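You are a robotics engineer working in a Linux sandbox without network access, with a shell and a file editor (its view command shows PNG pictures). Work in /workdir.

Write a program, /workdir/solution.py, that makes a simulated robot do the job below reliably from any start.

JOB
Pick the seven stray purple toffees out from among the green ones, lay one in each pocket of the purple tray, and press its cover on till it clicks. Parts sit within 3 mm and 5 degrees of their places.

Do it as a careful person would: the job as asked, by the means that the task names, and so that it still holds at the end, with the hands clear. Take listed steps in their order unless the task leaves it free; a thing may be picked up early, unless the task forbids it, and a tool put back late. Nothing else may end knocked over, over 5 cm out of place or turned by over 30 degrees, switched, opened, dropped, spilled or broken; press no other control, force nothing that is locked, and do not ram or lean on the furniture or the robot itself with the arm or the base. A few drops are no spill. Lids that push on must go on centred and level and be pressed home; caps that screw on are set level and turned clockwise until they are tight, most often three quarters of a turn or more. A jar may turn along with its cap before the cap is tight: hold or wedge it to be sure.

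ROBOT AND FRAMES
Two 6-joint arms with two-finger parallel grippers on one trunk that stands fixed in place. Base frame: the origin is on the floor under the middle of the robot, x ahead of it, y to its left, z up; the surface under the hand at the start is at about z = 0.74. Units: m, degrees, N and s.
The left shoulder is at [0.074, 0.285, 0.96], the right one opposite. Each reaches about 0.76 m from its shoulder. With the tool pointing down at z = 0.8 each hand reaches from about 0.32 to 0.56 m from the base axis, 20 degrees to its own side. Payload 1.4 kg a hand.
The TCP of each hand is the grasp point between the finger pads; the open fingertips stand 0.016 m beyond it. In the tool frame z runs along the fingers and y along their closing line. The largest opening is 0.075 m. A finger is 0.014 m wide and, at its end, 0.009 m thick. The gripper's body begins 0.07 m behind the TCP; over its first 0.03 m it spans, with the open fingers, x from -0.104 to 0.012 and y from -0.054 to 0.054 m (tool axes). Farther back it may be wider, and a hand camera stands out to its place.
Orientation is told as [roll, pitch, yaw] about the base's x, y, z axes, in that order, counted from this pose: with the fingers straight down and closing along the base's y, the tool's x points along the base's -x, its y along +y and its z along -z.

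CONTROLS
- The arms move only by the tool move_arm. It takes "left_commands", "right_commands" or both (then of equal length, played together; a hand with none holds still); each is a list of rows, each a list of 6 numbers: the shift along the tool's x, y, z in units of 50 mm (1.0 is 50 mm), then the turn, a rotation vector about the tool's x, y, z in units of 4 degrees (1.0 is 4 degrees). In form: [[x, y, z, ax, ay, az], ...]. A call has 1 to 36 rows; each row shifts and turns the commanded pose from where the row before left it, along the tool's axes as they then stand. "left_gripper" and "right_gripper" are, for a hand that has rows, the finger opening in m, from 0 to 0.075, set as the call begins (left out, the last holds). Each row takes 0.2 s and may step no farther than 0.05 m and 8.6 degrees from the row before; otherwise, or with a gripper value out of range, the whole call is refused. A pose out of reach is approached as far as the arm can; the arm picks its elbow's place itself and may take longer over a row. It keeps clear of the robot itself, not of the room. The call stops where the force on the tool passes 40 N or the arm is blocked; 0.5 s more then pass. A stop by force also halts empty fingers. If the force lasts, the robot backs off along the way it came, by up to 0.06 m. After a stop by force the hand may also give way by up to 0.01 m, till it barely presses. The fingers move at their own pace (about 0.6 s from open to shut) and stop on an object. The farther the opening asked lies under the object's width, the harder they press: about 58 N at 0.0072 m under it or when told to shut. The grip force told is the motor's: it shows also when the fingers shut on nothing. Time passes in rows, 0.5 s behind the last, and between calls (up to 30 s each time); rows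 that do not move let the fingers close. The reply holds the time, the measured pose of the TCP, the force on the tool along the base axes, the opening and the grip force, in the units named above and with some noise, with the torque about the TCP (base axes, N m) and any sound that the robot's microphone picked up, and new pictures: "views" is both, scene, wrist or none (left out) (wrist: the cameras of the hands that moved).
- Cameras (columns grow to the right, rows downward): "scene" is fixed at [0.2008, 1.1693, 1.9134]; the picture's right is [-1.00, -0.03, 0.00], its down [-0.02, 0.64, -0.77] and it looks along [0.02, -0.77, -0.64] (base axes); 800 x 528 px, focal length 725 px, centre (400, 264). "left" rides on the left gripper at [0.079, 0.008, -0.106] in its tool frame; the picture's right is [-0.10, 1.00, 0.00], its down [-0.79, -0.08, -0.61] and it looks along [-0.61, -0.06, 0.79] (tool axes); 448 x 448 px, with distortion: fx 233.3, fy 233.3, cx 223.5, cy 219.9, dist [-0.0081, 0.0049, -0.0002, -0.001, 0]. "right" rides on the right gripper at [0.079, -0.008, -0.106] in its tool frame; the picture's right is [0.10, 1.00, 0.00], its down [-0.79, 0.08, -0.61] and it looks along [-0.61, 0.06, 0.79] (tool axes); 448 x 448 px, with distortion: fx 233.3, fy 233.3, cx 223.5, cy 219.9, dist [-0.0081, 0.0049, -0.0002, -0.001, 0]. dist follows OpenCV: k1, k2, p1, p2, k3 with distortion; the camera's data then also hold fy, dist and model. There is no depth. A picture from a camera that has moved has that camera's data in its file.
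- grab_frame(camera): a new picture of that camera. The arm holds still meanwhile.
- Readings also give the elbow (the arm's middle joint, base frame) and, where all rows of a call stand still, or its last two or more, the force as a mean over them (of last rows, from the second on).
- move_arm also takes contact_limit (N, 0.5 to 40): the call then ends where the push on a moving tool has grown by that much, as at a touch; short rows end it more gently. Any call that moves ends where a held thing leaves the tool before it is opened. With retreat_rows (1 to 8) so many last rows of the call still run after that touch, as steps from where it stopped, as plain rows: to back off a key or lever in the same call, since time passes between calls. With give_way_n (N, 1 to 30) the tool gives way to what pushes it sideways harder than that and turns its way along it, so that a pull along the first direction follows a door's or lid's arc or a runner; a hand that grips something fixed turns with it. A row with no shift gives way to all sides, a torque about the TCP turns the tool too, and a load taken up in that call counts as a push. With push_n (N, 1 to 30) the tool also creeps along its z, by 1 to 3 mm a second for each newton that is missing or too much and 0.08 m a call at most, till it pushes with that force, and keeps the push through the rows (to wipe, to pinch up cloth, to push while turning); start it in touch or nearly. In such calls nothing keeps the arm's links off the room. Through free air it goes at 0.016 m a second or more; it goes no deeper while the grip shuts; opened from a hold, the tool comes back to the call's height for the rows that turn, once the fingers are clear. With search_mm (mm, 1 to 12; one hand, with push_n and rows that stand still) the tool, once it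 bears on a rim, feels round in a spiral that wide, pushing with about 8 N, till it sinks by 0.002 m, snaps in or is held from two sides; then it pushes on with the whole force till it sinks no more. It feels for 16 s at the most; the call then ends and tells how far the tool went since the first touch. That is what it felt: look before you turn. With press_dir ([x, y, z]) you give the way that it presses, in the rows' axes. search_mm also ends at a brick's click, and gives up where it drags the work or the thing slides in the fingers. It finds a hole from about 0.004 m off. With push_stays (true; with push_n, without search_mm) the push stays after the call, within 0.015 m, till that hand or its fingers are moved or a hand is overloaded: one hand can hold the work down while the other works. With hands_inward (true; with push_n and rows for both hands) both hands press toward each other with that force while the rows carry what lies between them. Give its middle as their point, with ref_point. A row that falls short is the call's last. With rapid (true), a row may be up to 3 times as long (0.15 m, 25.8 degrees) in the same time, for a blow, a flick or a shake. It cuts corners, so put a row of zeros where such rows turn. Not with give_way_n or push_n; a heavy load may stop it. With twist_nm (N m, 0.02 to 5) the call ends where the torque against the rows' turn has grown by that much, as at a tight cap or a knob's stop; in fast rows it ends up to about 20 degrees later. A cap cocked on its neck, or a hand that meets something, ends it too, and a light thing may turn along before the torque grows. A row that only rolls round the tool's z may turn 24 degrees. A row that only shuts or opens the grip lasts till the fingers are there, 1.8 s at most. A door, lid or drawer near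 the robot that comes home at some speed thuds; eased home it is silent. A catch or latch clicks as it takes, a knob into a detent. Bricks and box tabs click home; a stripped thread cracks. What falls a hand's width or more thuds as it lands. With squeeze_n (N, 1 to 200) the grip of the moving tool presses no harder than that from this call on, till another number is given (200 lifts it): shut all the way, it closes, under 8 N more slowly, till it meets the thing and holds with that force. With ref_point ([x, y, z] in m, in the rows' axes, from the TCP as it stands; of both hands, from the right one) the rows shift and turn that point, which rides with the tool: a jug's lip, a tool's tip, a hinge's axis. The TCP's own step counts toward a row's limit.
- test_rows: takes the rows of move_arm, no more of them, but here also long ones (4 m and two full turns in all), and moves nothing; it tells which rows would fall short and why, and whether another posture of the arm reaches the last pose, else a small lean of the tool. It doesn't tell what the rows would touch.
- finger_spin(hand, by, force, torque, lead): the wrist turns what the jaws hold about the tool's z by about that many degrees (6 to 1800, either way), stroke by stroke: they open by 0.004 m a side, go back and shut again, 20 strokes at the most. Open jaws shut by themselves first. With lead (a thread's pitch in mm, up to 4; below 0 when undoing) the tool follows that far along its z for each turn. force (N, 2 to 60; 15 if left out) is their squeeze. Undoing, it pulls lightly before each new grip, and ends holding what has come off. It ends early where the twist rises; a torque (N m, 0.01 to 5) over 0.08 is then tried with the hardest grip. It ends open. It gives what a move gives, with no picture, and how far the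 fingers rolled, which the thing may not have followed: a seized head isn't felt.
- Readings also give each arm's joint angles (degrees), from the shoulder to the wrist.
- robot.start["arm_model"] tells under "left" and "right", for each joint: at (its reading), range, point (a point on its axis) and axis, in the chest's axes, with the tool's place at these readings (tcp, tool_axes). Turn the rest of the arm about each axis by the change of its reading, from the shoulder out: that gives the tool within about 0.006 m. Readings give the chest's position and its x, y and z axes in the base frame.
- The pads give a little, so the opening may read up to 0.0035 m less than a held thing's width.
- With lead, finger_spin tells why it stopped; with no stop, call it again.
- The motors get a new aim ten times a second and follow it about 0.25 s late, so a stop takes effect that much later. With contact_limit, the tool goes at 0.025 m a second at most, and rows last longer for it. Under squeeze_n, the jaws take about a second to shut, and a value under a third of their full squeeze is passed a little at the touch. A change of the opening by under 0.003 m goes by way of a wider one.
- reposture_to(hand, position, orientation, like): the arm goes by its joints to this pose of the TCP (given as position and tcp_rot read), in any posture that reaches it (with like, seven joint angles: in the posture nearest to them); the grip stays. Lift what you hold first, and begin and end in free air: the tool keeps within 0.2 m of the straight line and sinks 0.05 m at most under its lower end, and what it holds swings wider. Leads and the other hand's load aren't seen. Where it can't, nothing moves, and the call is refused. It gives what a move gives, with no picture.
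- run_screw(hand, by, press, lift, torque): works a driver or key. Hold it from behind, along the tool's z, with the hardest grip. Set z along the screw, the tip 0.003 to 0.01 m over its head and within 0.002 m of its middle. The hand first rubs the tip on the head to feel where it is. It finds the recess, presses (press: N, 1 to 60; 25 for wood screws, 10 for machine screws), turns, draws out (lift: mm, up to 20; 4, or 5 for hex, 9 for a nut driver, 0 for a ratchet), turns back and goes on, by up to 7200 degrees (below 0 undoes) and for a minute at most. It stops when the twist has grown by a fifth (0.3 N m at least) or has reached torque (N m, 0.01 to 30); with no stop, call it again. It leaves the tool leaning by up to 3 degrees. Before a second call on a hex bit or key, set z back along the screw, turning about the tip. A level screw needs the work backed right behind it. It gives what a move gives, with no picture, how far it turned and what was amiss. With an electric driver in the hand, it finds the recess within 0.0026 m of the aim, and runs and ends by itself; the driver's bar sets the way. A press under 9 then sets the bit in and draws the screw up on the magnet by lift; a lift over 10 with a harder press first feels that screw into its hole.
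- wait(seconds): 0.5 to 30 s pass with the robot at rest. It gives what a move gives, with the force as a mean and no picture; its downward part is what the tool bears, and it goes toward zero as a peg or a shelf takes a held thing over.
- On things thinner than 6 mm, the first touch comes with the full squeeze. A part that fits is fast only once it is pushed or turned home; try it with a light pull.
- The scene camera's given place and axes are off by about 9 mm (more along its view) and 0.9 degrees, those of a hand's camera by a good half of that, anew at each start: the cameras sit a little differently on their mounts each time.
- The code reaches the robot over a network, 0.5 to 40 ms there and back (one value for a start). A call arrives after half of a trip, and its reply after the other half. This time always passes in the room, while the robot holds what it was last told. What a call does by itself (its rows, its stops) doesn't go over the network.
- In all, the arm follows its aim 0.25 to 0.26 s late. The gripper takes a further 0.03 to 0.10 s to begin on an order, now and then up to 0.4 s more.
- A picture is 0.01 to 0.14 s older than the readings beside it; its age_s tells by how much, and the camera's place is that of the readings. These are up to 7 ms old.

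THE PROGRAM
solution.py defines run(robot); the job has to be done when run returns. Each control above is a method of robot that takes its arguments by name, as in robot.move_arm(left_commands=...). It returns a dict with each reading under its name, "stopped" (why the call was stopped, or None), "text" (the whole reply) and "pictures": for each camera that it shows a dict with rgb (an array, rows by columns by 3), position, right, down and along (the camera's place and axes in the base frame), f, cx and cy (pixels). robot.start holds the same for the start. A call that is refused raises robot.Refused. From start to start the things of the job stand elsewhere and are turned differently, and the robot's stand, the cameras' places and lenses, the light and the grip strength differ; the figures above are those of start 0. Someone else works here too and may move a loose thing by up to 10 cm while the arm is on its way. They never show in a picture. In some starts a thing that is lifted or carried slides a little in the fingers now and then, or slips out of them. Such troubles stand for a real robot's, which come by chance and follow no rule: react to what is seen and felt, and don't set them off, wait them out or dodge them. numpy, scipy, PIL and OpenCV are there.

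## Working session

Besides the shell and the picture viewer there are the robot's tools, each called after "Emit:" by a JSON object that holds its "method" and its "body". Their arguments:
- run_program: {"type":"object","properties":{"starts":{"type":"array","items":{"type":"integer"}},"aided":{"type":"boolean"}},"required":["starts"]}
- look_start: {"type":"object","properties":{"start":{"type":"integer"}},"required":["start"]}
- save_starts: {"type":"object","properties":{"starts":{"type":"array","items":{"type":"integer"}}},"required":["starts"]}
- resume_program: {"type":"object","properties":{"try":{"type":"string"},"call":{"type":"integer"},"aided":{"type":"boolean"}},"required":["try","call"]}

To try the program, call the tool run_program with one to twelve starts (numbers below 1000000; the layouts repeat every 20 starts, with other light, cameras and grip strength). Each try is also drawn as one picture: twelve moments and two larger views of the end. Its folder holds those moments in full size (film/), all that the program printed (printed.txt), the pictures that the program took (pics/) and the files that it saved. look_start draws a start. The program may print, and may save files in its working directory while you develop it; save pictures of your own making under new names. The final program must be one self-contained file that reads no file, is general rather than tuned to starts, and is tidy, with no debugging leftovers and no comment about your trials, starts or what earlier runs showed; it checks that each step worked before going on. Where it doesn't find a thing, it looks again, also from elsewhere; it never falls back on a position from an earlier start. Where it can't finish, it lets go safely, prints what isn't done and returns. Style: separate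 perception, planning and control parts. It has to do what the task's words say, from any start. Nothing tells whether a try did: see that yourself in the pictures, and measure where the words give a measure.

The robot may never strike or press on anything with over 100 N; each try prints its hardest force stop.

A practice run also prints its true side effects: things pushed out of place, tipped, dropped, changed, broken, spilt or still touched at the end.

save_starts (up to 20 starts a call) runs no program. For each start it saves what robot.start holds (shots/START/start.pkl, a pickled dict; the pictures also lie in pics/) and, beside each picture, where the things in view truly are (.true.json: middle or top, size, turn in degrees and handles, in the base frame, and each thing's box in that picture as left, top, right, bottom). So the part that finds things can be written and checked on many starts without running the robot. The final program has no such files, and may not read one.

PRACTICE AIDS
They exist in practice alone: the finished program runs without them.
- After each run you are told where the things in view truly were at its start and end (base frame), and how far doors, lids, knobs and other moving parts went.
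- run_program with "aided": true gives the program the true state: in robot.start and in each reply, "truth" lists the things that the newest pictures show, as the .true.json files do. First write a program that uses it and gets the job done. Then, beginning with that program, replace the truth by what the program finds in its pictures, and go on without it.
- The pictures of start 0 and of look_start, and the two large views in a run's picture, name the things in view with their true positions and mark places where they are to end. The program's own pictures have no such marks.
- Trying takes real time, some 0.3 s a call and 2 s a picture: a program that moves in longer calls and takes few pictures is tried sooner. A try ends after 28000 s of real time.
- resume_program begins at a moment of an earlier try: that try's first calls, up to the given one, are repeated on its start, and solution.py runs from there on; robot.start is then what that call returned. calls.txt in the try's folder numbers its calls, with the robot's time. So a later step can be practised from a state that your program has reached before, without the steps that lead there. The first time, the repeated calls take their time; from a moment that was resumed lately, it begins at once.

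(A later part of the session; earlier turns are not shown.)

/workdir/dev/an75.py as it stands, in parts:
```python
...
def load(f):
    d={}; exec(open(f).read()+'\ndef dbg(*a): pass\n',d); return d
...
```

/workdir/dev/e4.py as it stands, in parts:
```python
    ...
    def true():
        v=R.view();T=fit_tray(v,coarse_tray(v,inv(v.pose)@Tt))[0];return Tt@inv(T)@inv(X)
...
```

```bash
cd /workdir; cat dev/p3.py | sed -n 400,744p
```

```text
        def lined_up(tolerance):
            def test(off):
                misfit = self.misfit(place, np.array([(0, 0, 0), (0, TOFFEE_HALF[1], 0)]))
                turned = np.abs(misfit[1] - misfit[0]).max() / TOFFEE_HALF[1]
                return np.abs(misfit[0, :2]).max() < tolerance and turned < 1.5 * DEG and abs(off[2, 3]) < 2 * tolerance
            return test

        stage = shifted(pocket @ load.tool, z=60 * MM)
        hand.swing(shifted(stage, x=max(25 * MM - hand.past_plate(stage), 0)))
        hand.go(aim(18 * MM), step=0.015)
        hand.steer(lambda: aim(8 * MM), lined_up(2 * MM), tries=3)
        check(hand.steer(aim, lined_up(1 * MM), tries=5) or hand.steer(aim, lined_up(1.6 * MM), tries=5),
              "the hand won't settle over the pocket")
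        dbg('misfit', self.misfit(place, np.zeros(3)) / MM, 'way', yaw_of(place) / DEG, 'lean', np.arcsin(-load.tool[2, 0]) / DEG, 'tips', (finger_points(hand.pose(), 0.031)[:, 2].min() - 0.754) / MM)
        hand.grip(hand.read("width") + 6 * MM)
        hand.load = None
        self.empty.remove(number)
        self.follow_tray()
        dbg('RELEASED', number)
        landed = self.follow_seated(number)
        hand.rise(LIFT, look=False)
        check(landed, "a toffee doesn't show in its pocket")

    def fill_pocket(self, toffee, most):
        """Take the toffee to an empty pocket with the right hand; False if every way costs more than most."""
        hand = self.right
        move = can_grip(hand, self.bins[hand] @ toffee) and self.plan(hand, toffee, self.pockets(), most)
        if move:
            self.pick(hand, move)
            self.deliver(self.put_in_pocket)
            self.note_success()
        return bool(move)

    def bring_nearer(self, hand, toffee, most):
        """Lay the toffee on a clear place where the right hand can grip it well; False if the hand can't."""
        def has_room(tool):
            return (seen.room(finger_points(tool, RELEASE_OPENING)) > -1 * MM
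                    and seen.clears_stand(body_points(tool, RELEASE_OPENING)))

        if not can_grip(hand, self.bin_for(hand) @ toffee):
            return False
        seen = self.look_into_bin(hand)
        places = clear_places(seen, self.right, self.bins[self.right], self.pockets())
        dbg('places', [(round(c), (p[:2, 3] / MM).round().astype(int).tolist(), round(yaw_of(p) / DEG)) for c, p in places])
        places = [(cost + 8 * len(self.failed_near(place)), seen.bin @ place) for cost, place in places]
        move = places and self.plan(hand, toffee, places, 2 * most, has_room=has_room)
        if not move:
            return False
        self.pick(hand, move)
        self.lay_in_bin(hand, inverse(seen.bin) @ move.place)
        self.note_success()
        return True

    def lay_in_bin(self, hand, place):
        """Lay the held toffee on the place, after a look at it past the toffee."""
        above = shifted(self.bins[hand] @ place @ hand.load.tool, z=LIFT + 4 * MM)
        away = flattened(above @ pose(FINGERS_DOWN))[:2, 0]
        lookouts = [shifted(above, *away * way * MM, up * MM) for way, up in ((55, 5), (40, 25), (25, 50))]
        lookouts = [tool for tool in lookouts if hand.reaches(tool, RELEASE_OPENING) and hand.past_plate(tool) > 0]
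        hand.swing(lookouts[0] if lookouts else above)
        self.check_hold(hand)
        check(self.follow_bin(hand, 30 * MM), "the bin has moved")
        place = self.bins[hand] @ place
        if lookouts:
            place = roomiest_place_near(place, Surroundings(hand.eye, self.bins[hand], self.tray, place[:3, 3], 0.07))
            hand.go(shifted(place @ hand.load.tool, z=LIFT), look=False)
        self.set_down(hand, place @ hand.load.tool)
        self.loose.append(inverse(self.bins[hand]) @ place)

    def slide(self, hand, draw):
        """Press the fingertips on a thing and draw it along."""
        hand.go(shifted(draw.tool, z=12 * MM), look=False)
        hand.nudge(gap(hand.pose(), shifted(draw.tool, z=-4.5 * MM)), step=0.005, look=False)
        hand.draw(draw.shift)
        hand.rise(LIFT, look=False)

    def slide_free(self, hand, toffee, anyhow):
        """Draw the toffee to where it is better to grip, with the fingertips on its back; False if the hand can't."""
        if not presses_on(hand, self.bin_for(hand) @ toffee):
            return False
        seen, hands = self.examine(hand, toffee), (self.right, self.left)
        draw = plan_slide(hand, seen, hands, np.inf if anyhow else grip_cost(seen.toffee, seen, hands))
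        dbg('slide', hand.side, draw and draw.shift / MM)
        if draw is None:
            return False
        hand.swing(shifted(draw.tool, z=LIFT), opening=SLIDING_OPENING)
        found = follow_toffee(hand.eye, self.wrapper, seen.toffee)
        check(found is not None or hand.past_plate(hand.pose()) < 0, "a toffee is gone")
        found = seen.toffee if found is None else flattened(found)
        self.slide(hand, draw._replace(tool=found @ inverse(seen.toffee) @ draw.tool))
        self.loose.append(inverse(seen.bin) @ shifted(found, *draw.shift))
        return True

    def turns_had(self, toffee):
        return sum(apart(toffee, other) < 35 * MM for other in self.tried)

    def move_on(self, toffee):
        """Take the toffee one step towards a pocket. One that is hard to grip waits until the easy ones are gone."""
        def grips(most):
            direct = [partial(self.fill_pocket, toffee, most)]
            by_stages = [partial(self.bring_nearer, hand, toffee, most) for hand in (self.left, self.right)]
            return direct + by_stages if turn % 2 else by_stages + direct

        turn = self.turns_had(toffee)
        self.tried.append(toffee)
        slides = [partial(self.slide_free, hand, toffee, turn % 3 == 0) for hand in (self.right, self.left)]
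        if turn > 0:
            steps = slides + grips(60) if turn % 3 == 0 else grips(24) + slides + grips(60)
            check(any(step() for step in steps), "there is no way to grip a toffee")
        elif not self.fill_pocket(toffee, 16):
            self.loose.append(toffee)

    def fill_tray(self):
        """Bring loose toffees to the tray until a look shows one in every pocket."""
        for _ in range(4):
            on_tray = self.inspect_tray()
            if len(self.seated) == len(SEATS):
                return
            if not on_tray:
                self.draw_tray_out()
            self.survey(on_tray)
            self.draw_bin_out()
            for _ in range(20):
                if self.loose and self.empty:
                    self.loose.sort(key=lambda toffee: (self.turns_had(toffee), self.right.arm.distance(
                        (self.bins[self.right] @ toffee)[:3, 3])))
                    dbg('NEXT', (self.bins[self.right] @ self.loose[0])[:3, 3] / MM, yaw_of(self.bins[self.right] @ self.loose[0]) / DEG, self.turns_had(self.loose[0]))
                    self.move_on(self.loose.pop(0))
        raise Setback("the tray doesn't get full")

    def off_centre(self, number):
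        """A seated toffee's shift across and along its pocket, and its turn."""
        off = inverse(SEATS[number]) @ self.seated[number]
        return np.r_[off[:2, 3], wrap(yaw_of(off), np.pi)]

    def askew(self, shift, turn):
        return [number for number in self.seated
                if np.linalg.norm(self.off_centre(number)[:2]) > shift or abs(self.off_centre(number)[2]) > turn]

    def centre_toffee(self, number, pinch):
        """Pinch a seated toffee lightly and shift it to the middle of its pocket."""
        hand = self.right
        seat = max(both_ways(SEATS[number]), key=lambda way: way[:3, 0] @ self.seated[number][:3, 0])

        def astride(height):
            """The fingers on both sides of the toffee, a little towards the pocket's middle to spare its neighbours."""
            self.follow_tray()
            check(self.follow_seated(number), "a toffee is gone")
            across = np.clip(-0.4 * (inverse(seat) @ self.seated[number])[0, 3], -1 * MM, 1 * MM)
            return shifted(self.tray @ self.seated[number] @ pose(pos=(across, 0, 0)) @ pinch.tool, z=height)

        def centred(height):
            """A toffee that rode up the wall stays tilted in the fingers, and may not show."""
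            nonlocal hold
            self.follow_tray()
            if self.follow_seated(number) or hold is None:
                hold = inverse(self.tray @ self.seated[number]) @ hand.pose()
                hold[2, 3] = pinch.tool[2, 3] + height
            return self.tray @ seat @ hold

        dbg('CENTRE', number, pinch.opening, np.arcsin(-pinch.tool[2, 0]) / DEG, pinch.tool[:3, 3] / MM)
        hand.swing(shifted(self.tray @ self.seated[number] @ pinch.tool, z=45 * MM), opening=pinch.opening)
        hand.go(astride(14 * MM), step=0.015)
        hand.steer(partial(astride, 8 * MM), within(3 * MM, 1 * MM, 2 * MM, 2 * DEG), tries=5)
        for height in np.array([0, -1.5, -3]) * MM:
            hand.steer(partial(astride, height), within(3 * MM, 1.5 * MM, 0.8 * MM, 2 * DEG), tries=5)
            hand.grip(pinch.firm - 4.6 * MM, rest=6, squeeze_n=3)
            firm, hold = hand.read("width") > pinch.firm, None
            dbg('PINCH', height / MM, hand.read("width") / MM)
            if firm:
                hand.steer(partial(centred, height), within(0.7 * MM, 0.9 * MM, 3 * MM, 2 * DEG), tries=6)
            hand.grip(pinch.opening, rest=4)
            if firm:
                break
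        astride(0)
        hand.rise(LIFT, look=False)

    def pinches_for(self, number):
        """The pinches to try by turns. There is no room beside a toffee that rides up the wall, only at its ends."""
        sides, ends = (plan_pinches(self.right, self.tray @ self.seated[number], way) for way in (False, True))
        rides = abs(self.off_centre(number)[0]) > POCKET_PLAY + 1.5 * MM
        return ends[:2] if rides and ends else sides[:3] + ends[:1]

    def centre_toffees(self):
        """Centre the toffees round by round, each time with another pinch and a little less strictly."""
        for turn, shift in enumerate(np.array([1.8, 2, 2.2, 2.4, 2.5, 2.6, 2.6, 2.6]) * MM):
            self.fill_tray()
            askew = self.askew(shift, 3.5 * DEG)
            if not askew:
                return
            for number in askew:
                pinches = self.pinches_for(number)
                if pinches:
                    self.centre_toffee(number, pinches[turn % len(pinches)])
        self.fill_tray()

    # The cover

    def search_cover(self):
        """Look for the cover beyond the tray, then on the tray, then farther round."""
        tray_x, tray_y = self.tray[:2, 3]
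        for x, y in ((0.52, tray_y), (tray_x, tray_y), (0.4, tray_y), (0.52, tray_y + 0.17), (0.6, tray_y),
                     (0.35, tray_y + 0.25)):
            if self.look_at(self.right, (x, y, TABLE_Z + HANDLE_H), 0.24, rise=0.33):
                cover = find_cover(self.right.eye, (x, y), 0.2)
                if cover is not None:
                    return flattened(cover)
        return None

    def locate_cover(self):
        return need(self.search_cover(), "the cover is not to be seen")

    def grip_cover(self, cover, grip):
        hand = self.right

        def above(height):
            """With the fingers down at the handle, too little of the cover may show to follow it."""
            nonlocal cover
            found = follow_cover(hand.eye, cover)
            check(found is not None or height == 0, "the cover has moved")
            cover = cover if found is None else found
            return shifted(flattened(cover) @ grip.tool, z=height)

        hand.swing(shifted(cover @ grip.tool, z=38 * MM), opening=grip.opening)
        check(hand.steer(lambda: above(27 * MM), within(4 * MM, 3 * MM, 5 * MM, 2.5 * DEG)), "the hand won't settle")
        hand.nudge(gap(hand.pose(), flattened(cover) @ grip.tool), step=0.01)
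        hand.steer(lambda: above(0), within(2 * MM, 2 * MM, 2 * MM, 1.5 * DEG), tries=4)
        hand.grip(0, rest=6, squeeze_n=45)
        check(hand.holds(), "the grip missed the handle")
        above(0)
        hand.load = Load(inverse(cover) @ hand.pose(), hand.reading())

    def bring_cover_nearer(self, cover):
        hand = self.right
        move = need(plan_cover_relay(hand, cover, self.tray, self.bins[hand]), "the cover is out of reach")
        dbg('cover relay', gap(cover, move.place) / ([MM] * 3 + [DEG] * 3), move.grip.opening, np.arcsin(-move.grip.tool[2, 0]) / DEG)
        self.grip_cover(cover, move.grip)
        tool = move.place @ inverse(cover) @ hand.pose()
        hand.rise(10 * MM, look=False)
        check(hand.holds(), "the load slipped out")
        self.set_down(hand, tool)

    def take_cover(self):
        """Grip the cover across its handle and lift it, after bringing it nearer if need be."""
        for _ in range(4):
            cover = self.locate_cover()
            grip = min(closing_grips(self.right, cover, self.tray), key=lambda grip: grip.cost, default=None)
            if grip is not None:
                self.grip_cover(cover, grip)
                self.right.rise(COVER_LIFT)
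                return self.check_hold(self.right)
            self.bring_cover_nearer(cover)
        raise Setback("the cover is out of reach")

    def push_cover_home(self, place):
        """Push down in small steps until it clicks. While the rim still rests on the deck, shift it over as well."""
        hand, pushed = self.right, 0.0
        hand.sounds.clear()
        hand.nudge(gap(hand.pose(), shifted(self.tray @ place @ hand.load.tool, z=3 * MM)), step=0.004)
        while not any("snap" in sound or "click" in sound for sound in hand.sounds):
            check(pushed < 37 * MM, "the cover didn't click")
            x, y, _, _, _, turn = gap(hand.pose(), self.aim_at_tray(place, 0))
            dbg('off', self.misfit(place, COVER_RIM).ravel() / MM)
            on_deck = self.misfit(place, COVER_RIM)[:, 2].max() > DECK_H - COVER_HOME_H - 0.5 * MM
            check(pushed < 9 * MM or not on_deck, "the cover has caught on the tray's edge")
            push = (x, y, -2 * MM, 0, 0, turn) if on_deck else (0, 0, -4 * MM, 0, 0, 0)
            hand.nudge(push)
            pushed -= push[2]

    def press_cover_on(self):
        """Line the cover up over the tray, push it home and let go."""
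        hand, homes = self.right, [(0, shifted(self.tray, z=COVER_HOME_H))]
        home = need(best_place(hand, hand.load.tool, homes, 30 * MM), "the tray is out of reach")
        place = inverse(self.tray) @ home

        def lined_up(height, tolerance, _):
            off = self.misfit(place, COVER_RIM)
            return np.abs(off[:, :2]).max() < tolerance and np.abs(off[:, 2] - height).max() < 3 * MM

        hand.swing(shifted(home @ hand.load.tool, z=55 * MM))
        hand.go(self.aim_at_tray(place, 26 * MM))
        for height, tolerance in np.array([(17, 1.2), (12, 1.2), (12, 1.6)]) * MM:
            hand.steer(partial(self.aim_at_tray, place, height), partial(lined_up, height, tolerance), tries=4)
        check(np.abs(self.misfit(place, COVER_RIM)[:, :2]).max() < 4 * MM, "the cover won't line up")
        self.push_cover_home(place)
        hand.nudge((0, 0, -4 * MM, 0, 0, 0), look=False)
        hand.rise(-1 * MM, look=False)
        self.release(hand)

    def sees_cover_on(self):
        """Look at the tray, from elsewhere too if the cover doesn't show on it at once."""
        self.look_at(self.right, self.tray[:3, 3], 0.27, leans=(-10, 0, 10))
        with suppress(Setback):
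            self.follow_tray()
        if cover_sits_on(self.right.eye, self.tray):
            return True
        with suppress(Setback):
            self.locate_tray()
        return cover_sits_on(self.right.eye, self.tray)

    def close_tray(self):
        self.match_tray = match_full_tray
        self.take_cover()
        self.deliver(self.press_cover_on)
        if not self.sees_cover_on():
            cover = self.search_cover()
            check(cover is None or apart(cover, self.tray) < 20 * MM, "the cover has come off")
            print("The cover has clicked, but no picture shows clearly that it still sits on the tray.")

    # The whole job

    def persist(self, step, tries):
        """Do the step, and after a setback begin it anew, so many times while no further pocket gets filled.

        A fit that breaks down on a poor picture counts as a setback too.
        """
        left, most_seated = tries, len(self.seated)
        while left > 0:
            try:
                step()
                return True
            except (Setback, ValueError) as setback:
                print("Trying again:", setback)
                with suppress(Setback):
                    self.recover()
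            left = tries if len(self.seated) > most_seated else left - 1
            most_seated = max(most_seated, len(self.seated))
        return False

    def run(self):
        full = (self.persist(self.fill_tray, 10)
                and (self.persist(self.centre_toffees, 3) or self.persist(self.fill_tray, 4)))
        if not full:
            print("Not done:", len(SEATS) - len(self.seated), "pockets lack a toffee, and the cover is off.")
        elif not self.persist(self.close_tray, 6):
            print("Not done: the cover is not pressed on.")
        elif self.askew(3 * MM, 5 * DEG):
            print("Not done: the cover is on, but", len(self.askew(3 * MM, 5 * DEG)), "toffees may lie off centre.")
        else:
            print("Done.")


def run(robot):
    Job(robot).run()
```

```bash
cd /workdir; grep -n "FREE_\|^PLATE\|^POCKET\|^SEATS\|^TRAY_HALF" dev/p1.py; cat dev/e52.py; cat dev/tr.sh; ls runs 2>/dev/null | tail -5; ls -d */ 
```

```text
31:TRAY_HALF = np.array([101, 85]) * MM
34:POCKET_HALF = np.array([17.7, 32.3]) * MM
35:POCKET_PLAY = POCKET_HALF[0] - TOFFEE_HALF[0]
37:POCKETS = np.array([(44.2 * (i - 1.5), -36.1) for i in range(4)]
51:PLATE_X, PLATE_Z = 0.165, 0.865
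53:FREE_X, FREE_Y = 0.66, -0.44    # the walls ahead and on the right stand beyond these lines
190:SEATS = [flat_pose(x, y, POCKET_FLOOR_H + TOFFEE_HALF[2], 0) for x, y in POCKETS]    # toffees in the tray's frame
294:POCKET_RIM, POCKET_RIM_OUT = rectangle_points(POCKET_HALF, 5 * MM, 5 * MM)

def displace(job,n,d,y=0,turn=0):
    h=job.right; t=job.tray@job.seated[n]; p=plan_pinches(h,t,True)
    if not p: return print('no ends pinch',n)
    p=p[0]
    def aim(z): job.follow_tray(); return shifted(job.tray@job.seated[n]@p.tool,z=z*MM)
    h.swing(shifted(t@p.tool,z=45*MM),opening=p.opening); h.go(aim(14),step=.015)
    for z in (8,-1): h.steer(partial(aim,z),within(2*MM,1.5*MM,.8*MM,2*DEG),tries=4)
    h.grip(0,rest=6,squeeze_n=12)
    def to(z): job.follow_tray(); return shifted(job.tray@SEATS[n]@flat_pose(d*MM,y*MM,0,turn*DEG+np.pi*(job.seated[n][0,0]<0))@p.tool,z=z*MM)
    h.nudge((0,0,9*MM,0,0,0)); h.steer(partial(to,8),within(1*MM,1*MM,1.5*MM,2*DEG),tries=4)
    h.grip(66*MM,rest=4); h.rise(LIFT,look=False)
def show(job,w): print(w,{n:np.round(job.off_centre(n)/[MM,MM,DEG],1).tolist() for n in sorted(job.seated)},sorted(job.empty))
def run(robot):
    name,cases=eval(open('/workdir/tmp/opt.txt').read())
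    job=restore(robot,name)
    job.inspect_tray(); show(job,'first')
    print(job.persist(job.centre_toffees,3)); show(job,'centred')
    for case in cases:
        try:
            for c in case: displace(job,*c)
        except Setback as e: print('displace',e); job.recover()
        dbg('CASE',case); job.inspect_tray(); show(job,f'displaced {case} call {len(robot.log)-1}')
        print(job.persist(job.centre_toffees,3)); show(job,f'centred call {len(robot.log)-1}')
#!/bin/bash
# tr.sh RUN from to : compact trace between call numbers
awk -v a=$2 -v b=$3 '/^[0-9]/{on=($1>=a&&$1<=b)} on' /workdir/runs/$1/trace.txt | sed -E 's/fill_tray>|move_on>|<genexpr>>|close_tray>|>follow|>swing|fill_pocket>//g; s/ +/ /g; s/\[ /[/g; s/ \]/]/g; s/ F\[[^]]*\]/&/' | cut -c1-${4:-170}
040_start127
041_start127
042_start127
043_start127
044_start127
__pycache__/
dev/
pics/
runs/
shots/
start0/
tmp/
```

```bash
cd /workdir; grep -n "CENTRE\|PINCH\|CASE\|blocked\|STOP" runs/044_start127/trace.txt | cut -c1-220 | head -120; cat runs/044_start127/printed.txt | cut -c1-400 | head -40
```

```text
59:   # CENTRE 1 0.07 -5.0 [ 0.87  0.   15.36]
90:   # PINCH 0.0 59.5
138:   # CENTRE 1 0.04 -5.0 [ 0.   -0.87 15.36]
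185:   # PINCH 0.0 29.3
217:   # PINCH -1.5 30.6
363:   # CASE [(2, -16), (4, 15)]
425:   # CENTRE 1 0.04 -5.0 [ 0.    0.87 15.36]
456:   # PINCH 0.0 30.2
481:   # CENTRE 2 0.07 -5.0 [ 0.87  0.   15.36]
517:   # PINCH 0.0 59.5
553:   # CENTRE 3 0.04 -5.0 [ 0.    0.87 15.36]
603:   # PINCH 0.0 30.6
643:   # CENTRE 4 0.07 -5.0 [ 0.87  0.   15.36]
683:   # PINCH 0.0 59.4
755:   # CENTRE 2 0.04 -5.0 [ 0.   -0.87 15.36]
781:   # PINCH 0.0 30.9
912:   # CASE [(1, 19), (6, -16, 3, 10)]
974:   # CENTRE 1 0.07 -5.0 [ 0.87  0.   15.36]
1000:   # PINCH 0.0 59.4
1025:   # CENTRE 3 0.04 -5.0 [ 0.    0.87 15.36]
1050:   # PINCH 0.0 30.8
1070:   # CENTRE 6 0.07 -5.0 [ 0.87  0.   15.36]
1111:   # PINCH 0.0 58.9
1182:   # CENTRE 2 0.04 -5.0 [ 0.   -0.87 15.36]
1207:   # PINCH 0.0 30.5
1248:   # CENTRE 6 0.04 -5.0 [ 0.   -0.87 15.36]
1293:   # PINCH 0.0 30.2
1330:   # CENTRE 3 0.07 -5.0 [ 0.87  0.   15.36]
1340:523 1083.5 persist>centre_toffees>centre_toffee>steer>nudge r [0.3345, -0.5832, 0.8198] [-3.1, 8.4, -62.8] F[-1.8, 3.5, 0.0] w0.0684 g0.0 stopped in row 6 (right hand): the arm was blocked (forearm on something outs
1357:   # PINCH 0.0 50.4
1363:532 1097.5 persist>centre_toffees>centre_toffee>steer>nudge r [0.3406, -0.587, 0.8089] [-2.2, 7.1, -61.4] F[-1.2, 1.2, -1.3] w0.0685 g0.1 stopped in row 4 (right hand): the arm was blocked (forearm on something outs
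1371:   # PINCH -1.5 50.2
1383:   # PINCH -3.0 50.2
1424:   # CENTRE 3 0.07 -10.0 [ 1.74  0.   15.8 ]
1425:556 1132.7 persist>centre_toffees>centre_toffee>swing r [0.3308, -0.6141, 0.8893] [0.6, -6.7, -58.3] F[-1.5, 3.2, 0.0] w0.0678 g0.0 stopped in row 5 (right hand): the arm was blocked (forearm on something outside); 
1430:558 1136.6 persist>centre_toffees>centre_toffee>go r [0.3322, -0.5996, 0.8862] [0.0, -0.4, -58.4] F[2.0, -1.8, 0.9] w0.0678 g0.1 stopped in row 5 (right hand): the arm was blocked (forearm on something outside); the
1437:561 1141.5 persist>centre_toffees>centre_toffee>steer>nudge r [0.3353, -0.5946, 0.8792] [-0.5, 2.2, -58.7] F[3.5, -4.6, 0.9] w0.0678 g0.1 stopped in row 7 (right hand): the arm was blocked; the commanded pose is now
1443:563 1146.0 persist>centre_toffees>centre_toffee>steer>nudge r [0.338, -0.5809, 0.8626] [-2.0, 9.0, -60.2] F[5.1, -3.8, 0.6] w0.0678 g0.1 stopped in row 12 (right hand): the arm was blocked (forearm on something outs
1454:566 1151.9 persist>centre_toffees>centre_toffee>steer>nudge r [0.3372, -0.5765, 0.8564] [-2.4, 11.1, -59.9] F[5.6, -2.4, -0.7] w0.0678 g0.0 stopped in row 11 (right hand): the arm was blocked (forearm on something o
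1461:569 1157.0 persist>centre_toffees>centre_toffee>steer>nudge r [0.3383, -0.5727, 0.8522] [-2.7, 12.7, -60.2] F[4.3, -4.1, 1.5] w0.0678 g0.1 stopped in row 11 (right hand): the arm was blocked; the commanded pose is n
1469:   # PINCH 0.0 50.8
1475:576 1167.5 persist>centre_toffees>centre_toffee>steer>nudge r [0.3338, -0.5701, 0.8489] [-3.0, 14.3, -60.9] F[-3.0, 5.2, 0.2] w0.0676 g0.0 stopped in row 10 (right hand): the arm was blocked (forearm on something ou
1481:578 1171.2 persist>centre_toffees>centre_toffee>steer>nudge r [0.3314, -0.5671, 0.8456] [-3.0, 15.6, -60.6] F[0.5, -1.4, 0.4] w0.0676 g0.2 stopped in row 10 (right hand): the arm was blocked (forearm on something ou
1489:   # PINCH -1.5 50.0
1495:585 1182.5 persist>centre_toffees>centre_toffee>steer>nudge r [0.3289, -0.565, 0.842] [-3.3, 16.7, -60.9] F[2.3, -1.4, 0.1] w0.0684 g0.0 stopped in row 11 (right hand): the arm was blocked (forearm on something outs
1502:588 1187.1 persist>centre_toffees>centre_toffee>steer>nudge r [0.3258, -0.5612, 0.8408] [-3.6, 18.4, -61.2] F[2.7, -2.5, 0.0] w0.0684 g0.0 stopped in row 11 (right hand): the arm was blocked (forearm on something ou
1510:   # PINCH -3.0 50.5
1545:   # CENTRE 3 0.07 -5.0 [ 0.87  0.   15.36]
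1555:606 1216.2 persist>centre_toffees>centre_toffee>steer>nudge r [0.3384, -0.5921, 0.8223] [-2.0, 6.0, -62.5] F[-7.1, 15.6, 6.2] w0.0674 g0.1 stopped in row 5 (right hand): the arm was blocked (forearm on something out
1572:   # PINCH 0.0 50.2
1578:615 1232.0 persist>centre_toffees>centre_toffee>steer>nudge r [0.3356, -0.5856, 0.8064] [-2.5, 7.6, -61.0] F[-3.1, 3.3, 1.5] w0.0681 g0.0 stopped in row 4 (right hand): the arm was blocked (forearm on something outs
1586:   # PINCH -1.5 50.0
1598:   # PINCH -3.0 49.9
1639:   # CENTRE 3 0.07 -10.0 [ 1.74  0.   15.8 ]
1640:640 1272.8 persist>centre_toffees>centre_toffee>swing r [0.3284, -0.6144, 0.8944] [0.5, -7.3, -58.3] F[-2.4, 2.4, -0.4] w0.0676 g0.0 stopped in row 5 (right hand): the arm was blocked (forearm on something outside);
1646:643 1278.1 persist>centre_toffees>centre_toffee>go r [0.3297, -0.6073, 0.894] [0.3, -3.9, -58.5] F[0.6, -0.3, 0.0] w0.0676 g0.0 stopped in row 4 (right hand): the arm was blocked; the commanded pose is now the measu
1652:645 1281.1 persist>centre_toffees>centre_toffee>steer>nudge r [0.3317, -0.6012, 0.8868] [-0.1, -1.1, -58.5] F[0.2, -0.2, -0.1] w0.0676 g0.0 stopped in row 6 (right hand): the arm was blocked; the commanded pose is n
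1658:647 1284.8 persist>centre_toffees>centre_toffee>steer>nudge r [0.3345, -0.5954, 0.8793] [-0.8, 2.0, -58.9] F[1.1, 0.0, 0.0] w0.0676 g0.0 stopped in row 7 (right hand): the arm was blocked; the commanded pose is now 
1668:649 1290.4 persist>centre_toffees>centre_toffee>steer>nudge r [0.3385, -0.5828, 0.854] [-1.7, 8.6, -59.3] F[-0.4, 0.5, 0.2] w0.0676 g0.1 stopped in row 13 (right hand): the arm was blocked (forearm on something outs
1675:652 1296.6 persist>centre_toffees>centre_toffee>steer>nudge r [0.3397, -0.577, 0.8523] [-2.0, 10.8, -59.5] F[4.3, -4.1, 0.3] w0.0676 g0.0 stopped in row 10 (right hand): the arm was blocked (forearm on something out
1683:   # PINCH 0.0 50.5
1689:659 1307.5 persist>centre_toffees>centre_toffee>steer>nudge r [0.3418, -0.5786, 0.8439] [-2.1, 11.4, -59.8] F[-2.5, 7.9, 1.8] w0.0677 g0.0 stopped in row 11 (right hand): the arm was blocked (forearm on something ou
1696:662 1312.4 persist>centre_toffees>centre_toffee>steer>nudge r [0.3326, -0.5693, 0.8428] [-2.9, 14.5, -60.9] F[2.1, -1.2, -0.7] w0.0677 g0.1 stopped in row 11 (right hand): the arm was blocked (forearm on something o
1704:   # PINCH -1.5 50.7
1710:669 1322.9 persist>centre_toffees>centre_toffee>steer>nudge r [0.3303, -0.5632, 0.8444] [-3.3, 17.0, -60.8] F[3.9, -3.1, 1.2] w0.0676 g0.1 stopped in row 10 (right hand): the arm was blocked (forearm on something ou
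1717:672 1327.7 persist>centre_toffees>centre_toffee>steer>nudge r [0.3255, -0.5631, 0.8385] [-3.9, 17.9, -61.3] F[-3.9, 4.9, 0.1] w0.0676 g0.0 stopped in row 11 (right hand): the arm was blocked (forearm on something ou
1725:   # PINCH -3.0 49.6
1761:   # CENTRE 3 0.07 -5.0 [ 0.87  0.   15.36]
1762:686 1351.4 persist>centre_toffees>centre_toffee>swing r [0.328, -0.5888, 0.8363] [-3.0, 7.0, -57.8] F[0.1, 0.0, 0.4] w0.0681 g0.0 stopped in row 4 (right hand): the arm was blocked (forearm on something outside); th
1772:690 1357.7 persist>centre_toffees>centre_toffee>steer>nudge r [0.3296, -0.5835, 0.8299] [-2.7, 8.1, -62.0] F[1.0, -0.1, 0.1] w0.0681 g0.1 stopped in row 3 (right hand): the arm was blocked; the commanded pose is now
1783:693 1362.7 persist>centre_toffees>centre_toffee>steer>nudge r [0.3321, -0.5848, 0.8212] [-2.8, 7.6, -61.8] F[0.3, 0.4, -0.1] w0.0681 g0.0 stopped in row 9 (right hand): the arm was blocked (forearm on something outs
1790:696 1367.0 persist>centre_toffees>centre_toffee>steer>nudge r [0.3315, -0.5835, 0.8179] [-3.0, 8.4, -62.0] F[0.9, -0.1, 0.3] w0.0681 g0.0 stopped in row 8 (right hand): the arm was blocked (forearm on something outs
1798:   # PINCH 0.0 49.9
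1811:   # PINCH -1.5 50.0
1817:710 1386.5 persist>centre_toffees>centre_toffee>steer>nudge r [0.3318, -0.5823, 0.8104] [-2.7, 8.8, -61.3] F[-0.1, -0.1, 0.4] w0.0681 g0.1 stopped in row 3 (right hand): the arm was blocked (forearm on something out
1825:   # PINCH -3.0 50.1
1862:   # CENTRE 3 0.07 -10.0 [ 1.74  0.   15.8 ]
1863:725 1411.2 persist>centre_toffees>centre_toffee>swing r [0.3284, -0.5784, 0.8444] [-3.2, 13.1, -54.7] F[-1.3, 0.5, -0.1] w0.0678 g0.0 stopped in row 4 (right hand): the arm was blocked (forearm on something outside)
1868:727 1416.6 persist>centre_toffees>centre_toffee>go r [0.3261, -0.57, 0.8459] [-3.8, 15.4, -59.3] F[0.7, 0.8, -0.2] w0.0678 g0.0 stopped in row 5 (right hand): the arm was blocked (forearm on something outside); the 
1875:730 1420.9 persist>centre_toffees>centre_toffee>steer>nudge r [0.3235, -0.564, 0.8477] [-4.5, 17.8, -60.9] F[1.8, -1.9, 0.5] w0.0678 g0.1 stopped in row 10 (right hand): the arm was blocked (forearm on something out
1882:733 1425.4 persist>centre_toffees>centre_toffee>steer>nudge r [0.3205, -0.5609, 0.8462] [-4.8, 19.2, -61.6] F[1.2, 0.8, 1.3] w0.0678 g0.1 stopped in row 10 (right hand): the arm was blocked (forearm on something out
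1893:736 1430.3 persist>centre_toffees>centre_toffee>steer>nudge r [0.3179, -0.5584, 0.843] [-4.9, 20.5, -61.5] F[2.2, -1.6, 0.4] w0.0678 g0.0 stopped in row 11 (right hand): the arm was blocked (forearm on something out
1899:738 1434.2 persist>centre_toffees>centre_toffee>steer>nudge r [0.3167, -0.5564, 0.8401] [-5.1, 21.0, -62.4] F[2.1, -1.8, 0.6] w0.0678 g0.1 stopped in row 11 (right hand): the arm was blocked (forearm on something ou
1907:   # PINCH 0.0 49.9
1913:745 1445.2 persist>centre_toffees>centre_toffee>steer>nudge r [0.313, -0.5544, 0.8395] [-5.9, 22.3, -63.0] F[1.0, 0.0, 0.7] w0.0679 g0.1 stopped in row 12 (right hand): the arm was blocked (forearm on something outs
1920:748 1450.2 persist>centre_toffees>centre_toffee>steer>nudge r [0.311, -0.5533, 0.838] [-5.8, 23.3, -62.1] F[1.0, 0.0, 0.0] w0.0679 g0.1 stopped in row 11 (right hand): the arm was blocked (forearm on something outsi
1928:   # PINCH -1.5 50.4
1934:755 1461.5 persist>centre_toffees>centre_toffee>steer>nudge r [0.3103, -0.553, 0.8346] [-5.8, 23.7, -61.9] F[0.2, -0.7, 1.3] w0.0683 g0.0 stopped in row 12 (right hand): the arm was blocked (forearm on something out
1941:758 1466.0 persist>centre_toffees>centre_toffee>steer>nudge r [0.3087, -0.5525, 0.8331] [-6.3, 24.4, -61.9] F[2.1, -1.8, -0.7] w0.0683 g0.0 stopped in row 11 (right hand): the arm was blocked (forearm on something o
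1949:   # PINCH -3.0 50.3
2031:809 1527.2 displace>steer>nudge r [0.3359, -0.5846, 0.8339] [-2.1, 7.2, -63.1] F[0.1, 2.5, 1.1] w0.0682 g0.1 stopped in row 4 (right hand): the arm was blocked (forearm on something outside); the commanded pose is n
2045:818 1543.4 displace>steer>nudge r [0.3477, -0.5932, 0.8098] [-1.8, 4.2, -62.0] F[-2.1, 3.9, 1.3] w0.0 g7.1 stopped in row 6 (right hand): the arm was blocked (forearm on something outside); the commanded pose is now
2052:   # CASE [(5, 22, 0, 0), (3, -7, -8, 0)]
2109:   # CENTRE 3 0.07 -5.0 [ 0.87  0.   15.36]
2119:840 1574.3 persist>centre_toffees>centre_toffee>steer>nudge r [0.3433, -0.5941, 0.8331] [-1.8, 5.3, -62.6] F[-6.5, 15.6, 6.8] w0.0685 g0.1 stopped in row 5 (right hand): the arm was blocked (forearm on something out
2136:   # PINCH 0.0 50.3
2142:849 1590.8 persist>centre_toffees>centre_toffee>steer>nudge r [0.3458, -0.5902, 0.8061] [-2.4, 5.3, -64.0] F[0.9, 0.2, 0.8] w0.0685 g0.1 stopped in row 6 (right hand): the arm was blocked (forearm on something outsi
2150:   # PINCH -1.5 50.2
2162:   # PINCH -3.0 50.5
2168:   # CENTRE 5 0.07 -5.0 [ 0.87  0.   15.36]
2194:   # PINCH 0.0 50.2
2280:   # CENTRE 3 0.04 -5.0 [ 0.    0.87 15.36]
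2305:   # PINCH 0.0 25.1
2317:   # PINCH -1.5 25.3
2329:   # PINCH -3.0 25.4
2335:   # CENTRE 5 0.04 -5.0 [ 0.    0.87 15.36]
2383:   # CENTRE 2 0.04 -5.0 [ 0.    0.87 15.36]
2409:   # PINCH 0.0 25.1
2421:   # PINCH -1.5 23.9
2433:   # PINCH -3.0 25.3
2439:   # CENTRE 3 0.04 -5.0 [ 0.    0.87 15.36]
2465:   # PINCH 0.0 24.9
2477:   # PINCH -1.5 24.9
2489:   # PINCH -3.0 24.1
2495:   # CENTRE 5 0.04 -5.0 [ 0.    0.87 15.36]
first {0: [-1.3, 1.2, 0.0], 1: [-4.0, -1.5, 0.8], 2: [-1.5, -0.3, 2.2], 3: [-0.2, 0.7, 0.8], 4: [-0.0, 0.7, -0.7], 5: [-1.8, 0.3, 2.2], 6: [-1.5, 0.2, 1.5]} []
True
centred {0: [0.3, -0.5, 0.0], 1: [-1.3, 1.8, 2.2], 2: [1.5, 0.5, 0.0], 3: [-1.8, 0.3, 0.7], 4: [-1.2, 1.0, 0.0], 5: [0.0, 0.2, 0.7], 6: [-0.2, 0.5, 0.7]} []
displaced [(2, -16), (4, 15)] call 155 {0: [0.0, -0.5, 1.5], 1: [-1.2, 1.7, 0.7], 2: [-9.2, 1.3, 0.7], 3: [-1.8, 0.5, 0.7], 4: [4.8, 2.5, 2.2], 5: [0.0, -0.0, 0.0], 6: [-0.3, 0.5, 2.2]} []
True
centred call 321 {0: [-1.2, -1.2, 0.8], 1: [1.8, 0.0, 2.2], 2: [1.2, -0.5, 0.8], 3: [2.0, -0.7, 1.5], 4: [0.3, 0.5, 0.0], 5: [0.0, -0.0, 0.8], 6: [-0.3, 0.2, 0.8]} []
displaced [(1, 19), (6, -16, 3, 10)] call 380 {0: [-1.2, -1.0, 0.8], 1: [5.5, 0.8, 0.7], 2: [1.2, -0.7, 0.0], 3: [1.7, -0.7, 1.5], 4: [0.3, 0.5, 0.7], 5: [0.0, -0.0, 1.5], 6: [-6.8, 3.2, 10.5]} []
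True
centred call 774 {0: [-1.0, -1.0, 1.5], 1: [-1.5, -0.5, 1.5], 2: [0.5, 0.8, 1.5], 3: [4.0, -2.2, -0.8], 4: [0.5, 0.5, 0.0], 5: [-1.8, 0.2, -0.8], 6: [-1.0, 0.2, 0.8]} []
displaced [(5, 22, 0, 0), (3, -7, -8, 0)] call 831 {0: [-1.2, -1.0, 0.7], 1: [-1.5, -0.5, 2.2], 2: [0.5, 0.8, 0.8], 3: [3.7, -2.2, -0.8], 4: [0.3, 0.5, 0.0], 5: [10.7, -2.0, -0.8], 6: [1.7, -0.0, 0.8]} []
Trying again: a toffee is gone
Trying again: a toffee is gone
Trying again: a toffee is gone
False
centred call 998 {0: [-0.5, -0.2, 0.7], 1: [-0.5, 0.0, 0.7], 2: [-1.8, 0.3, 0.0], 3: [-1.3, 1.8, 0.8], 4: [1.3, 0.5, -0.0], 5: [-1.6, 3.3, -0.2], 6: [-0.3, 0.2, 1.5]} []
```

```bash
cd /workdir; ls shots | head -30 | tr '\n' ' '; echo; python3 - <<'E'
import json,glob,numpy as np
for s in range(20):
    fs=glob.glob(f'shots/{s}/**/*scene*.true.json',recursive=True)
    if not fs: print(s,'none'); continue
    d=json.load(open(fs[0]))
    th=d if isinstance(d,list) else d.get('things',d)
    out=[]
    for t in th:
        n=t.get('name','')
        if 'tray' in n or 'cover' in n:
            out.append((n,np.round(t.get('middle',t.get('top')),3).tolist(),t.get('turn')))
    print(s,out)
E
```

```text
0 1 10 11 12 13 14 15 16 17 18 19 2 3 4 5 6 7 8 9 Traceback (most recent call last):
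  File "<stdin>", line 11, in <module>
    return _wrapfunc(a, 'round', decimals=decimals, out=out)
    return _wrapit(obj, method, *args, **kwds)
    result = getattr(arr, method)(*args, **kwds)
TypeError: unsupported operand type(s) for *: 'NoneType' and 'float'
```

```bash
cd /workdir; dev/tr.sh 044_start127 520 560 200 | head -70; cat dev/harness.py | head -80
```

```text
520 1078.0 persist>centre_toffees>centre_toffee r [0.3345, -0.5864, 0.827] [-3.4, 8.3, -62.1] F[-1.9, 6.9, 1.2] w0.0684 g0.0 
 # level match_tray 1 [336.97 -540.19 740.] -65.82 152 370 [1.9 0.97 -0.98] True
 # print [4. -2.25 0.] 0.83
 # OFFSET 3 [4. -2.25 0.]
522 1081.2 persist>centre_toffees>centre_toffee>go r [0.3407, -0.5926, 0.818] [-2.6, 5.9, -62.2] F[-2.0, 7.3, 4.1] w0.0684 g0.1 
 # level match_tray 1 [337.16 -540.43 740.] -65.99 149 370 [1.72 0.98 -0.02] True
 # print [4.25 -2.25 0.] 0.79
 # OFFSET 3 [4.25 -2.25 0.]
 # steer [-9.92 -27.77 -40.43 -1.56 -2.1 -4.08]
523 1083.5 persist>centre_toffees>centre_toffee>steer>nudge r [0.3345, -0.5832, 0.8198] [-3.1, 8.4, -62.8] F[-1.8, 3.5, 0.0] w0.0684 g0.0 stopped in row 6 (right hand): the arm was blocked (forearm on
524 1084.2 persist>centre_toffees>centre_toffee>steer>nudge r [0.3353, -0.5835, 0.8191] [-3.0, 8.3, -62.9] F[-2.9, 3.8, 1.3] w0.0684 g0.1 
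525 1084.9 persist>centre_toffees>centre_toffee>steer>nudge r [0.3353, -0.5836, 0.8192] [-3.0, 8.2, -62.8] F[-2.2, 2.6, 1.7] w0.0684 g0.2 
 # level match_tray 1 [337.4 -538.3 740.] -65.56 150 370 [1.78 1.1 -1.34] True
 # print [4.25 -2. 0.75] 0.82
 # OFFSET 3 [4.25 -2. 0.75]
 # steer [-3.44 -34.58 -40.3 -3.57 -3.54 -2.43]
 # level match_tray 1 [337.4 -538.28 740.] -65.56 150 370 [1.78 1.1 -1.36] True
 # print [4.25 -2. 0.75] 0.82
 # OFFSET 3 [4.25 -2. 0.75]
 # steer [-3.45 -34.56 -48.29 -3.58 -3.54 -2.43]
527 1089.2 persist>centre_toffees>centre_toffee>steer>nudge r [0.3408, -0.5927, 0.8083] [-2.0, 5.6, -62.0] F[-5.7, 12.4, 4.4] w0.0684 g0.1 
 # level match_tray 1 [336.95 -541.01 740.] -65.82 146 370 [1.57 1.1 0.95] True
 # print [4.25 -2. 0.75] 0.78
 # OFFSET 3 [4.25 -2. 0.75]
 # steer [-9.77 -28.16 -39.69 -1.52 -1.62 -3.29]
529 1093.2 persist>centre_toffees>centre_toffee>grip r [0.3425, -0.5926, 0.8071] [-1.9, 5.6, -62.0] F[-5.0, 11.0, 4.6] w0.0504 g0.0 
 # PINCH 0.0 50.4
531 1095.5 persist>centre_toffees>centre_toffee>grip r [0.3426, -0.5926, 0.8071] [-1.8, 5.6, -62.0] F[-4.1, 12.0, 5.8] w0.0685 g0.0 
 # level match_tray 1 [337.11 -540.78 740.] -65.95 146 370 [1.56 1.15 0.85] True
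 # print [4.5 -2. 1.5] 0.78
 # OFFSET 3 [4.5 -2. 1.5]
 # steer [-11.49 -28.24 -39.89 -1.63 -1.5 -2.65]
532 1097.5 persist>centre_toffees>centre_toffee>steer>nudge r [0.3406, -0.587, 0.8089] [-2.2, 7.1, -61.4] F[-1.2, 1.2, -1.3] w0.0685 g0.1 stopped in row 4 (right hand): the arm was blocked (forearm on
533 1098.2 persist>centre_toffees>centre_toffee>steer>nudge r [0.3355, -0.5837, 0.81] [-2.6, 8.3, -61.7] F[-5.2, 7.3, 0.0] w0.0685 g0.1 
534 1098.9 persist>centre_toffees>centre_toffee>steer>nudge r [0.3357, -0.5839, 0.8102] [-2.6, 8.3, -61.7] F[-2.1, 2.2, 0.6] w0.0685 g0.0 
 # level match_tray 1 [337.1 -538.27 740.] -65.64 146 370 [1.68 1.03 -1.57] True
 # print [4.5 -2. 0.] 0.8
 # OFFSET 3 [4.5 -2. 0.]
 # steer [-4.16 -34.47 -40.57 -3.7 -3.22 -4.31]
536 1103.1 persist>centre_toffees>centre_toffee>grip r [0.3377, -0.5854, 0.8079] [-2.3, 7.5, -61.4] F[-2.4, 3.8, 0.4] w0.0502 g0.1 
 # PINCH -1.5 50.2
538 1105.3 persist>centre_toffees>centre_toffee>grip r [0.3378, -0.5854, 0.8079] [-2.2, 7.5, -61.4] F[-1.1, 2.3, -1.0] w0.0684 g0.0 
 # level match_tray 1 [336.92 -537.96 740.] -65.65 143 370 [1.63 0.96 -1.85] True
 # print [4.25 -2. 0.75] 0.79
 # OFFSET 3 [4.25 -2. 0.75]
 # steer [-6.56 -32.42 -39.5 -3.05 -2.53 -3.79]
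540 1108.5 persist>centre_toffees>centre_toffee>steer>nudge r [0.3408, -0.5923, 0.801] [-1.9, 5.9, -61.8] F[-4.3, 11.6, 4.9] w0.0684 g0.1 
 # level match_tray 1 [336.73 -541.29 740.] -65.92 142 370 [1.6 1.07 0.6] True
 # print [4.5 -1.75 2.25] 0.78
 # OFFSET 3 [4.5 -1.75 2.25]
 # steer [-9.79 -28.96 -35.04 -1.8 -1.64 -2.08]
542 1112.6 persist>centre_toffees>centre_toffee>grip r [0.3412, -0.5925, 0.8006] [-1.8, 5.8, -61.8] F[-2.9, 9.1, 5.0] w0.0502 g0.2 
 # PINCH -3.0 50.2
544 1114.9 persist>centre_toffees>centre_toffee>grip r [0.341, -0.5925, 0.8007] [-1.9, 5.8, -61.8] F[-3.8, 11.3, 4.4] w0.0684 g0.1 
 # level match_tray 1 [336.62 -541.27 740.] -65.95 145 370 [1.64 1.07 0.45] True
 # print [4.5 -1.75 2.25] 0.78
 # OFFSET 3 [4.5 -1.75 2.25]
545 1117.1 persist>centre_toffees>centre_toffee>rise r [0.3236, -0.5733, 0.8468] [-3.8, 13.9, -62.2] F[4.1, 2.5, -4.2] w0.0684 g0.0 
548 1120.2 persist>centre_toffees>inspect_tray>look_at r [0.373, -0.6174, 0.869] [-2.8, -2.5, -45.2] F[6.8, -6.8, 0.2] w0.0344 g0.0 
549 1121.5 persist>centre_toffees>inspect_tray>look_at r [0.3739, -0.6182, 0.8696] [-2.9, -2.8, -45.1] F[-6.4, 6.4, -1.9] w0.0162 g0.1 
550 1122.2 persist>centre_toffees>inspect_tray>look_at r [0.3733, -0.6192, 0.871] [-2.9, -2.9, -45.3] F[0.3, 0.1, 0.4] w0.0047 g0.1 
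551 1122.9 persist>centre_toffees>inspect_tray>look_at r [0.3733, -0.6191, 0.8709] [-2.8, -2.9, -45.2] F[-1.2, 1.7, -0.6] w0.0047 g0.1 
 # level match_tray 1 [339.51 -533.77 740.] -65.58 120 370 [1.52 1.27 -3.37] True
 # print [1. 1. 1.5] 0.91
 # OFFSET 2 [1. 1. 1.5]
 # print [4. -2. 0.75] 0.85
 # OFFSET 3 [4. -2. 0.75]
 # print [-1.5 0.5 -0.75] 0.89
 # OFFSET 5 [-1.5 0.5 -0.75]
 # print [-0.75 0. 0.75] 0.92


import pickle as _pk, traceback as _tb
class _Spy:
    def __init__(s,r): s._r=r; s.start=r.start; s.Refused=r.Refused; s.log=[('start',{},r.start,'')]
    def __getattr__(s,n):
        f=getattr(s._r,n)
        def g(*a,**k):
            r=f(*a,**k); who='>'.join(x.name for x in _tb.extract_stack()[:-1] if x.filename==g.__code__.co_filename and x.name not in("run","play","send","straight","follow","fill_tray","close_tray","<lambda>","deliver"))
            s.log.append((n,k,r,who)); h='left' if 'left_commands' in k else 'right'
            if n!='test_rows' and h+'_position' in r and (k.get('views')=='wrist' or r['stopped'] or r.get('heard') or ('views' not in k and (not _looks() or any('reach' in a for a in r)))):
                _tr.append(f"{len(s.log)-1} {r['time']} {who} {h[0]} {r[h+'_position']} {r[h+'_tcp_rot']} F{r[h+'_force']} w{r[h+'_width']} g{r[h+'_grasp_force']} {r['stopped'] or ''} {[(a,v) for a,v in r.items() if 'reach' in a or 'sound' in a or 'hear' in a] or ''}")
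            return r
        return g
def _looks():
    import sys
    f=sys._getframe()
    while f is not None:
        if f.f_code.co_name=='play': return f.f_locals['look']
        f=f.f_back
_tr=[]
def dbg(*a): _tr.append('   # '+' '.join(str(np.round(x,2)) if isinstance(x,(np.ndarray,float)) else str(x) for x in a))
_run=run
class _Hybrid:
    def __init__(s,r,run,n): s._r=r; s.Refused=r.Refused; s.L=_pk.load(open(f'/workdir/runs/{run}/log.pkl','rb')); s.start=s.L[0][2]; s.i=0; s.n=int(n)
    def move_arm(s,**k):
        s.i+=1
        if s.i>s.n: return s._r.move_arm(**k)
        o=s.L[s.i][1]
        assert set(o)==set(k) and all(np.shape(k[a])==np.shape(o[a]) and (a=='views' or np.allclose(k[a],o[a],atol=1e-3)) for a in k),('replay differs',s.i)
        return s.L[s.i][2]
def run(robot):
    if robot.start['time']>0.01: robot=_Hybrid(robot,*open('/workdir/dev/resume.txt').read().split())
    spy=_Spy(robot); np.set_printoptions(suppress=True,linewidth=200)
    try: _run(spy)
    finally:
        _pk.dump(spy.log,open('log.pkl','wb')); open('trace.txt','w').write('\n'.join(_tr)+'\n')
_maps=[]
def dbg_map(s,blue,taken):
    import os
    if os.path.exists('calls.txt') or 'runs' in os.getcwd():
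        _maps.append(0); im=np.dstack([np.clip(np.nan_to_num(blue)*200,0,255)]*3).astype('uint8'); im[...,2]=np.maximum(im[...,2],taken*140); cv2.imwrite(f'map{len(_maps):02d}.png',im)
```

```bash
cd /workdir; f=$(ls shots/7/pics/*scene*.true.json 2>/dev/null || find shots/7 -name '*scene*true.json'); python3 -c "
import json,sys
d=json.load(open('$f'))
print(json.dumps(d)[:900])"; cat dev/mk.sh dev/mkx.sh dev/final.sh
```

```text
{"time_s": 0.0, "things": [{"name": "tasting tray", "centre": [0.335, -0.53, 0.747], "size": [0.202, 0.17, 0.014], "yaw": -64.0, "tilt": 0, "foot_top_z": [0.74, 0.754], "box": [281, 119, 447, 224]}, {"name": "purple toffee", "centre": [0.24, -0.134, 0.752], "size": [0.031, 0.06, 0.016], "yaw": 172.0, "tilt": 0, "foot_top_z": [0.744, 0.76], "box": [481, 335, 515, 376]}, {"name": "purple toffee", "centre": [0.235, -0.281, 0.752], "size": [0.031, 0.06, 0.016], "yaw": 168.0, "tilt": 0, "foot_top_z": [0.744, 0.76], "box": [458, 259, 482, 279]}, {"name": "purple toffee", "centre": [0.334, -0.094, 0.752], "size": [0.031, 0.06, 0.016], "yaw": -11.0, "tilt": 0, "foot_top_z": [0.744, 0.76], "box": [411, 373, 441, 419]}, {"name": "purple toffee", "centre": [0.319, -0.193, 0.752], "size": [0.031, 0.06, 0.016], "yaw": 134.0, "tilt": 0, "foot_top_z": [0.744, 0.76], "box": [396, 306, 443, 347]}, {"name
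#!/bin/bash
cd /workdir; cat dev/p1.py dev/p2.py ${1:-dev/p3.py} dev/harness.py > solution.py; cp solution.py dev/sol.py; python3 -m py_compile solution.py
#!/bin/bash
# mkx.sh exp.py : current code + restore + an experiment that defines run(robot)
cd /workdir; cat dev/p1.py dev/p2.py dev/p3.py dev/restore.py $1 <(grep -v "_Hybrid(robot" dev/harness.py) > solution.py; python3 -m py_compile solution.py
#!/bin/bash
cd /workdir; cat dev/p1.py dev/p2.py dev/p3.py | grep -vE '^\s*dbg(_map)?\(' > solution.py; python3 -m py_compile solution.py
```

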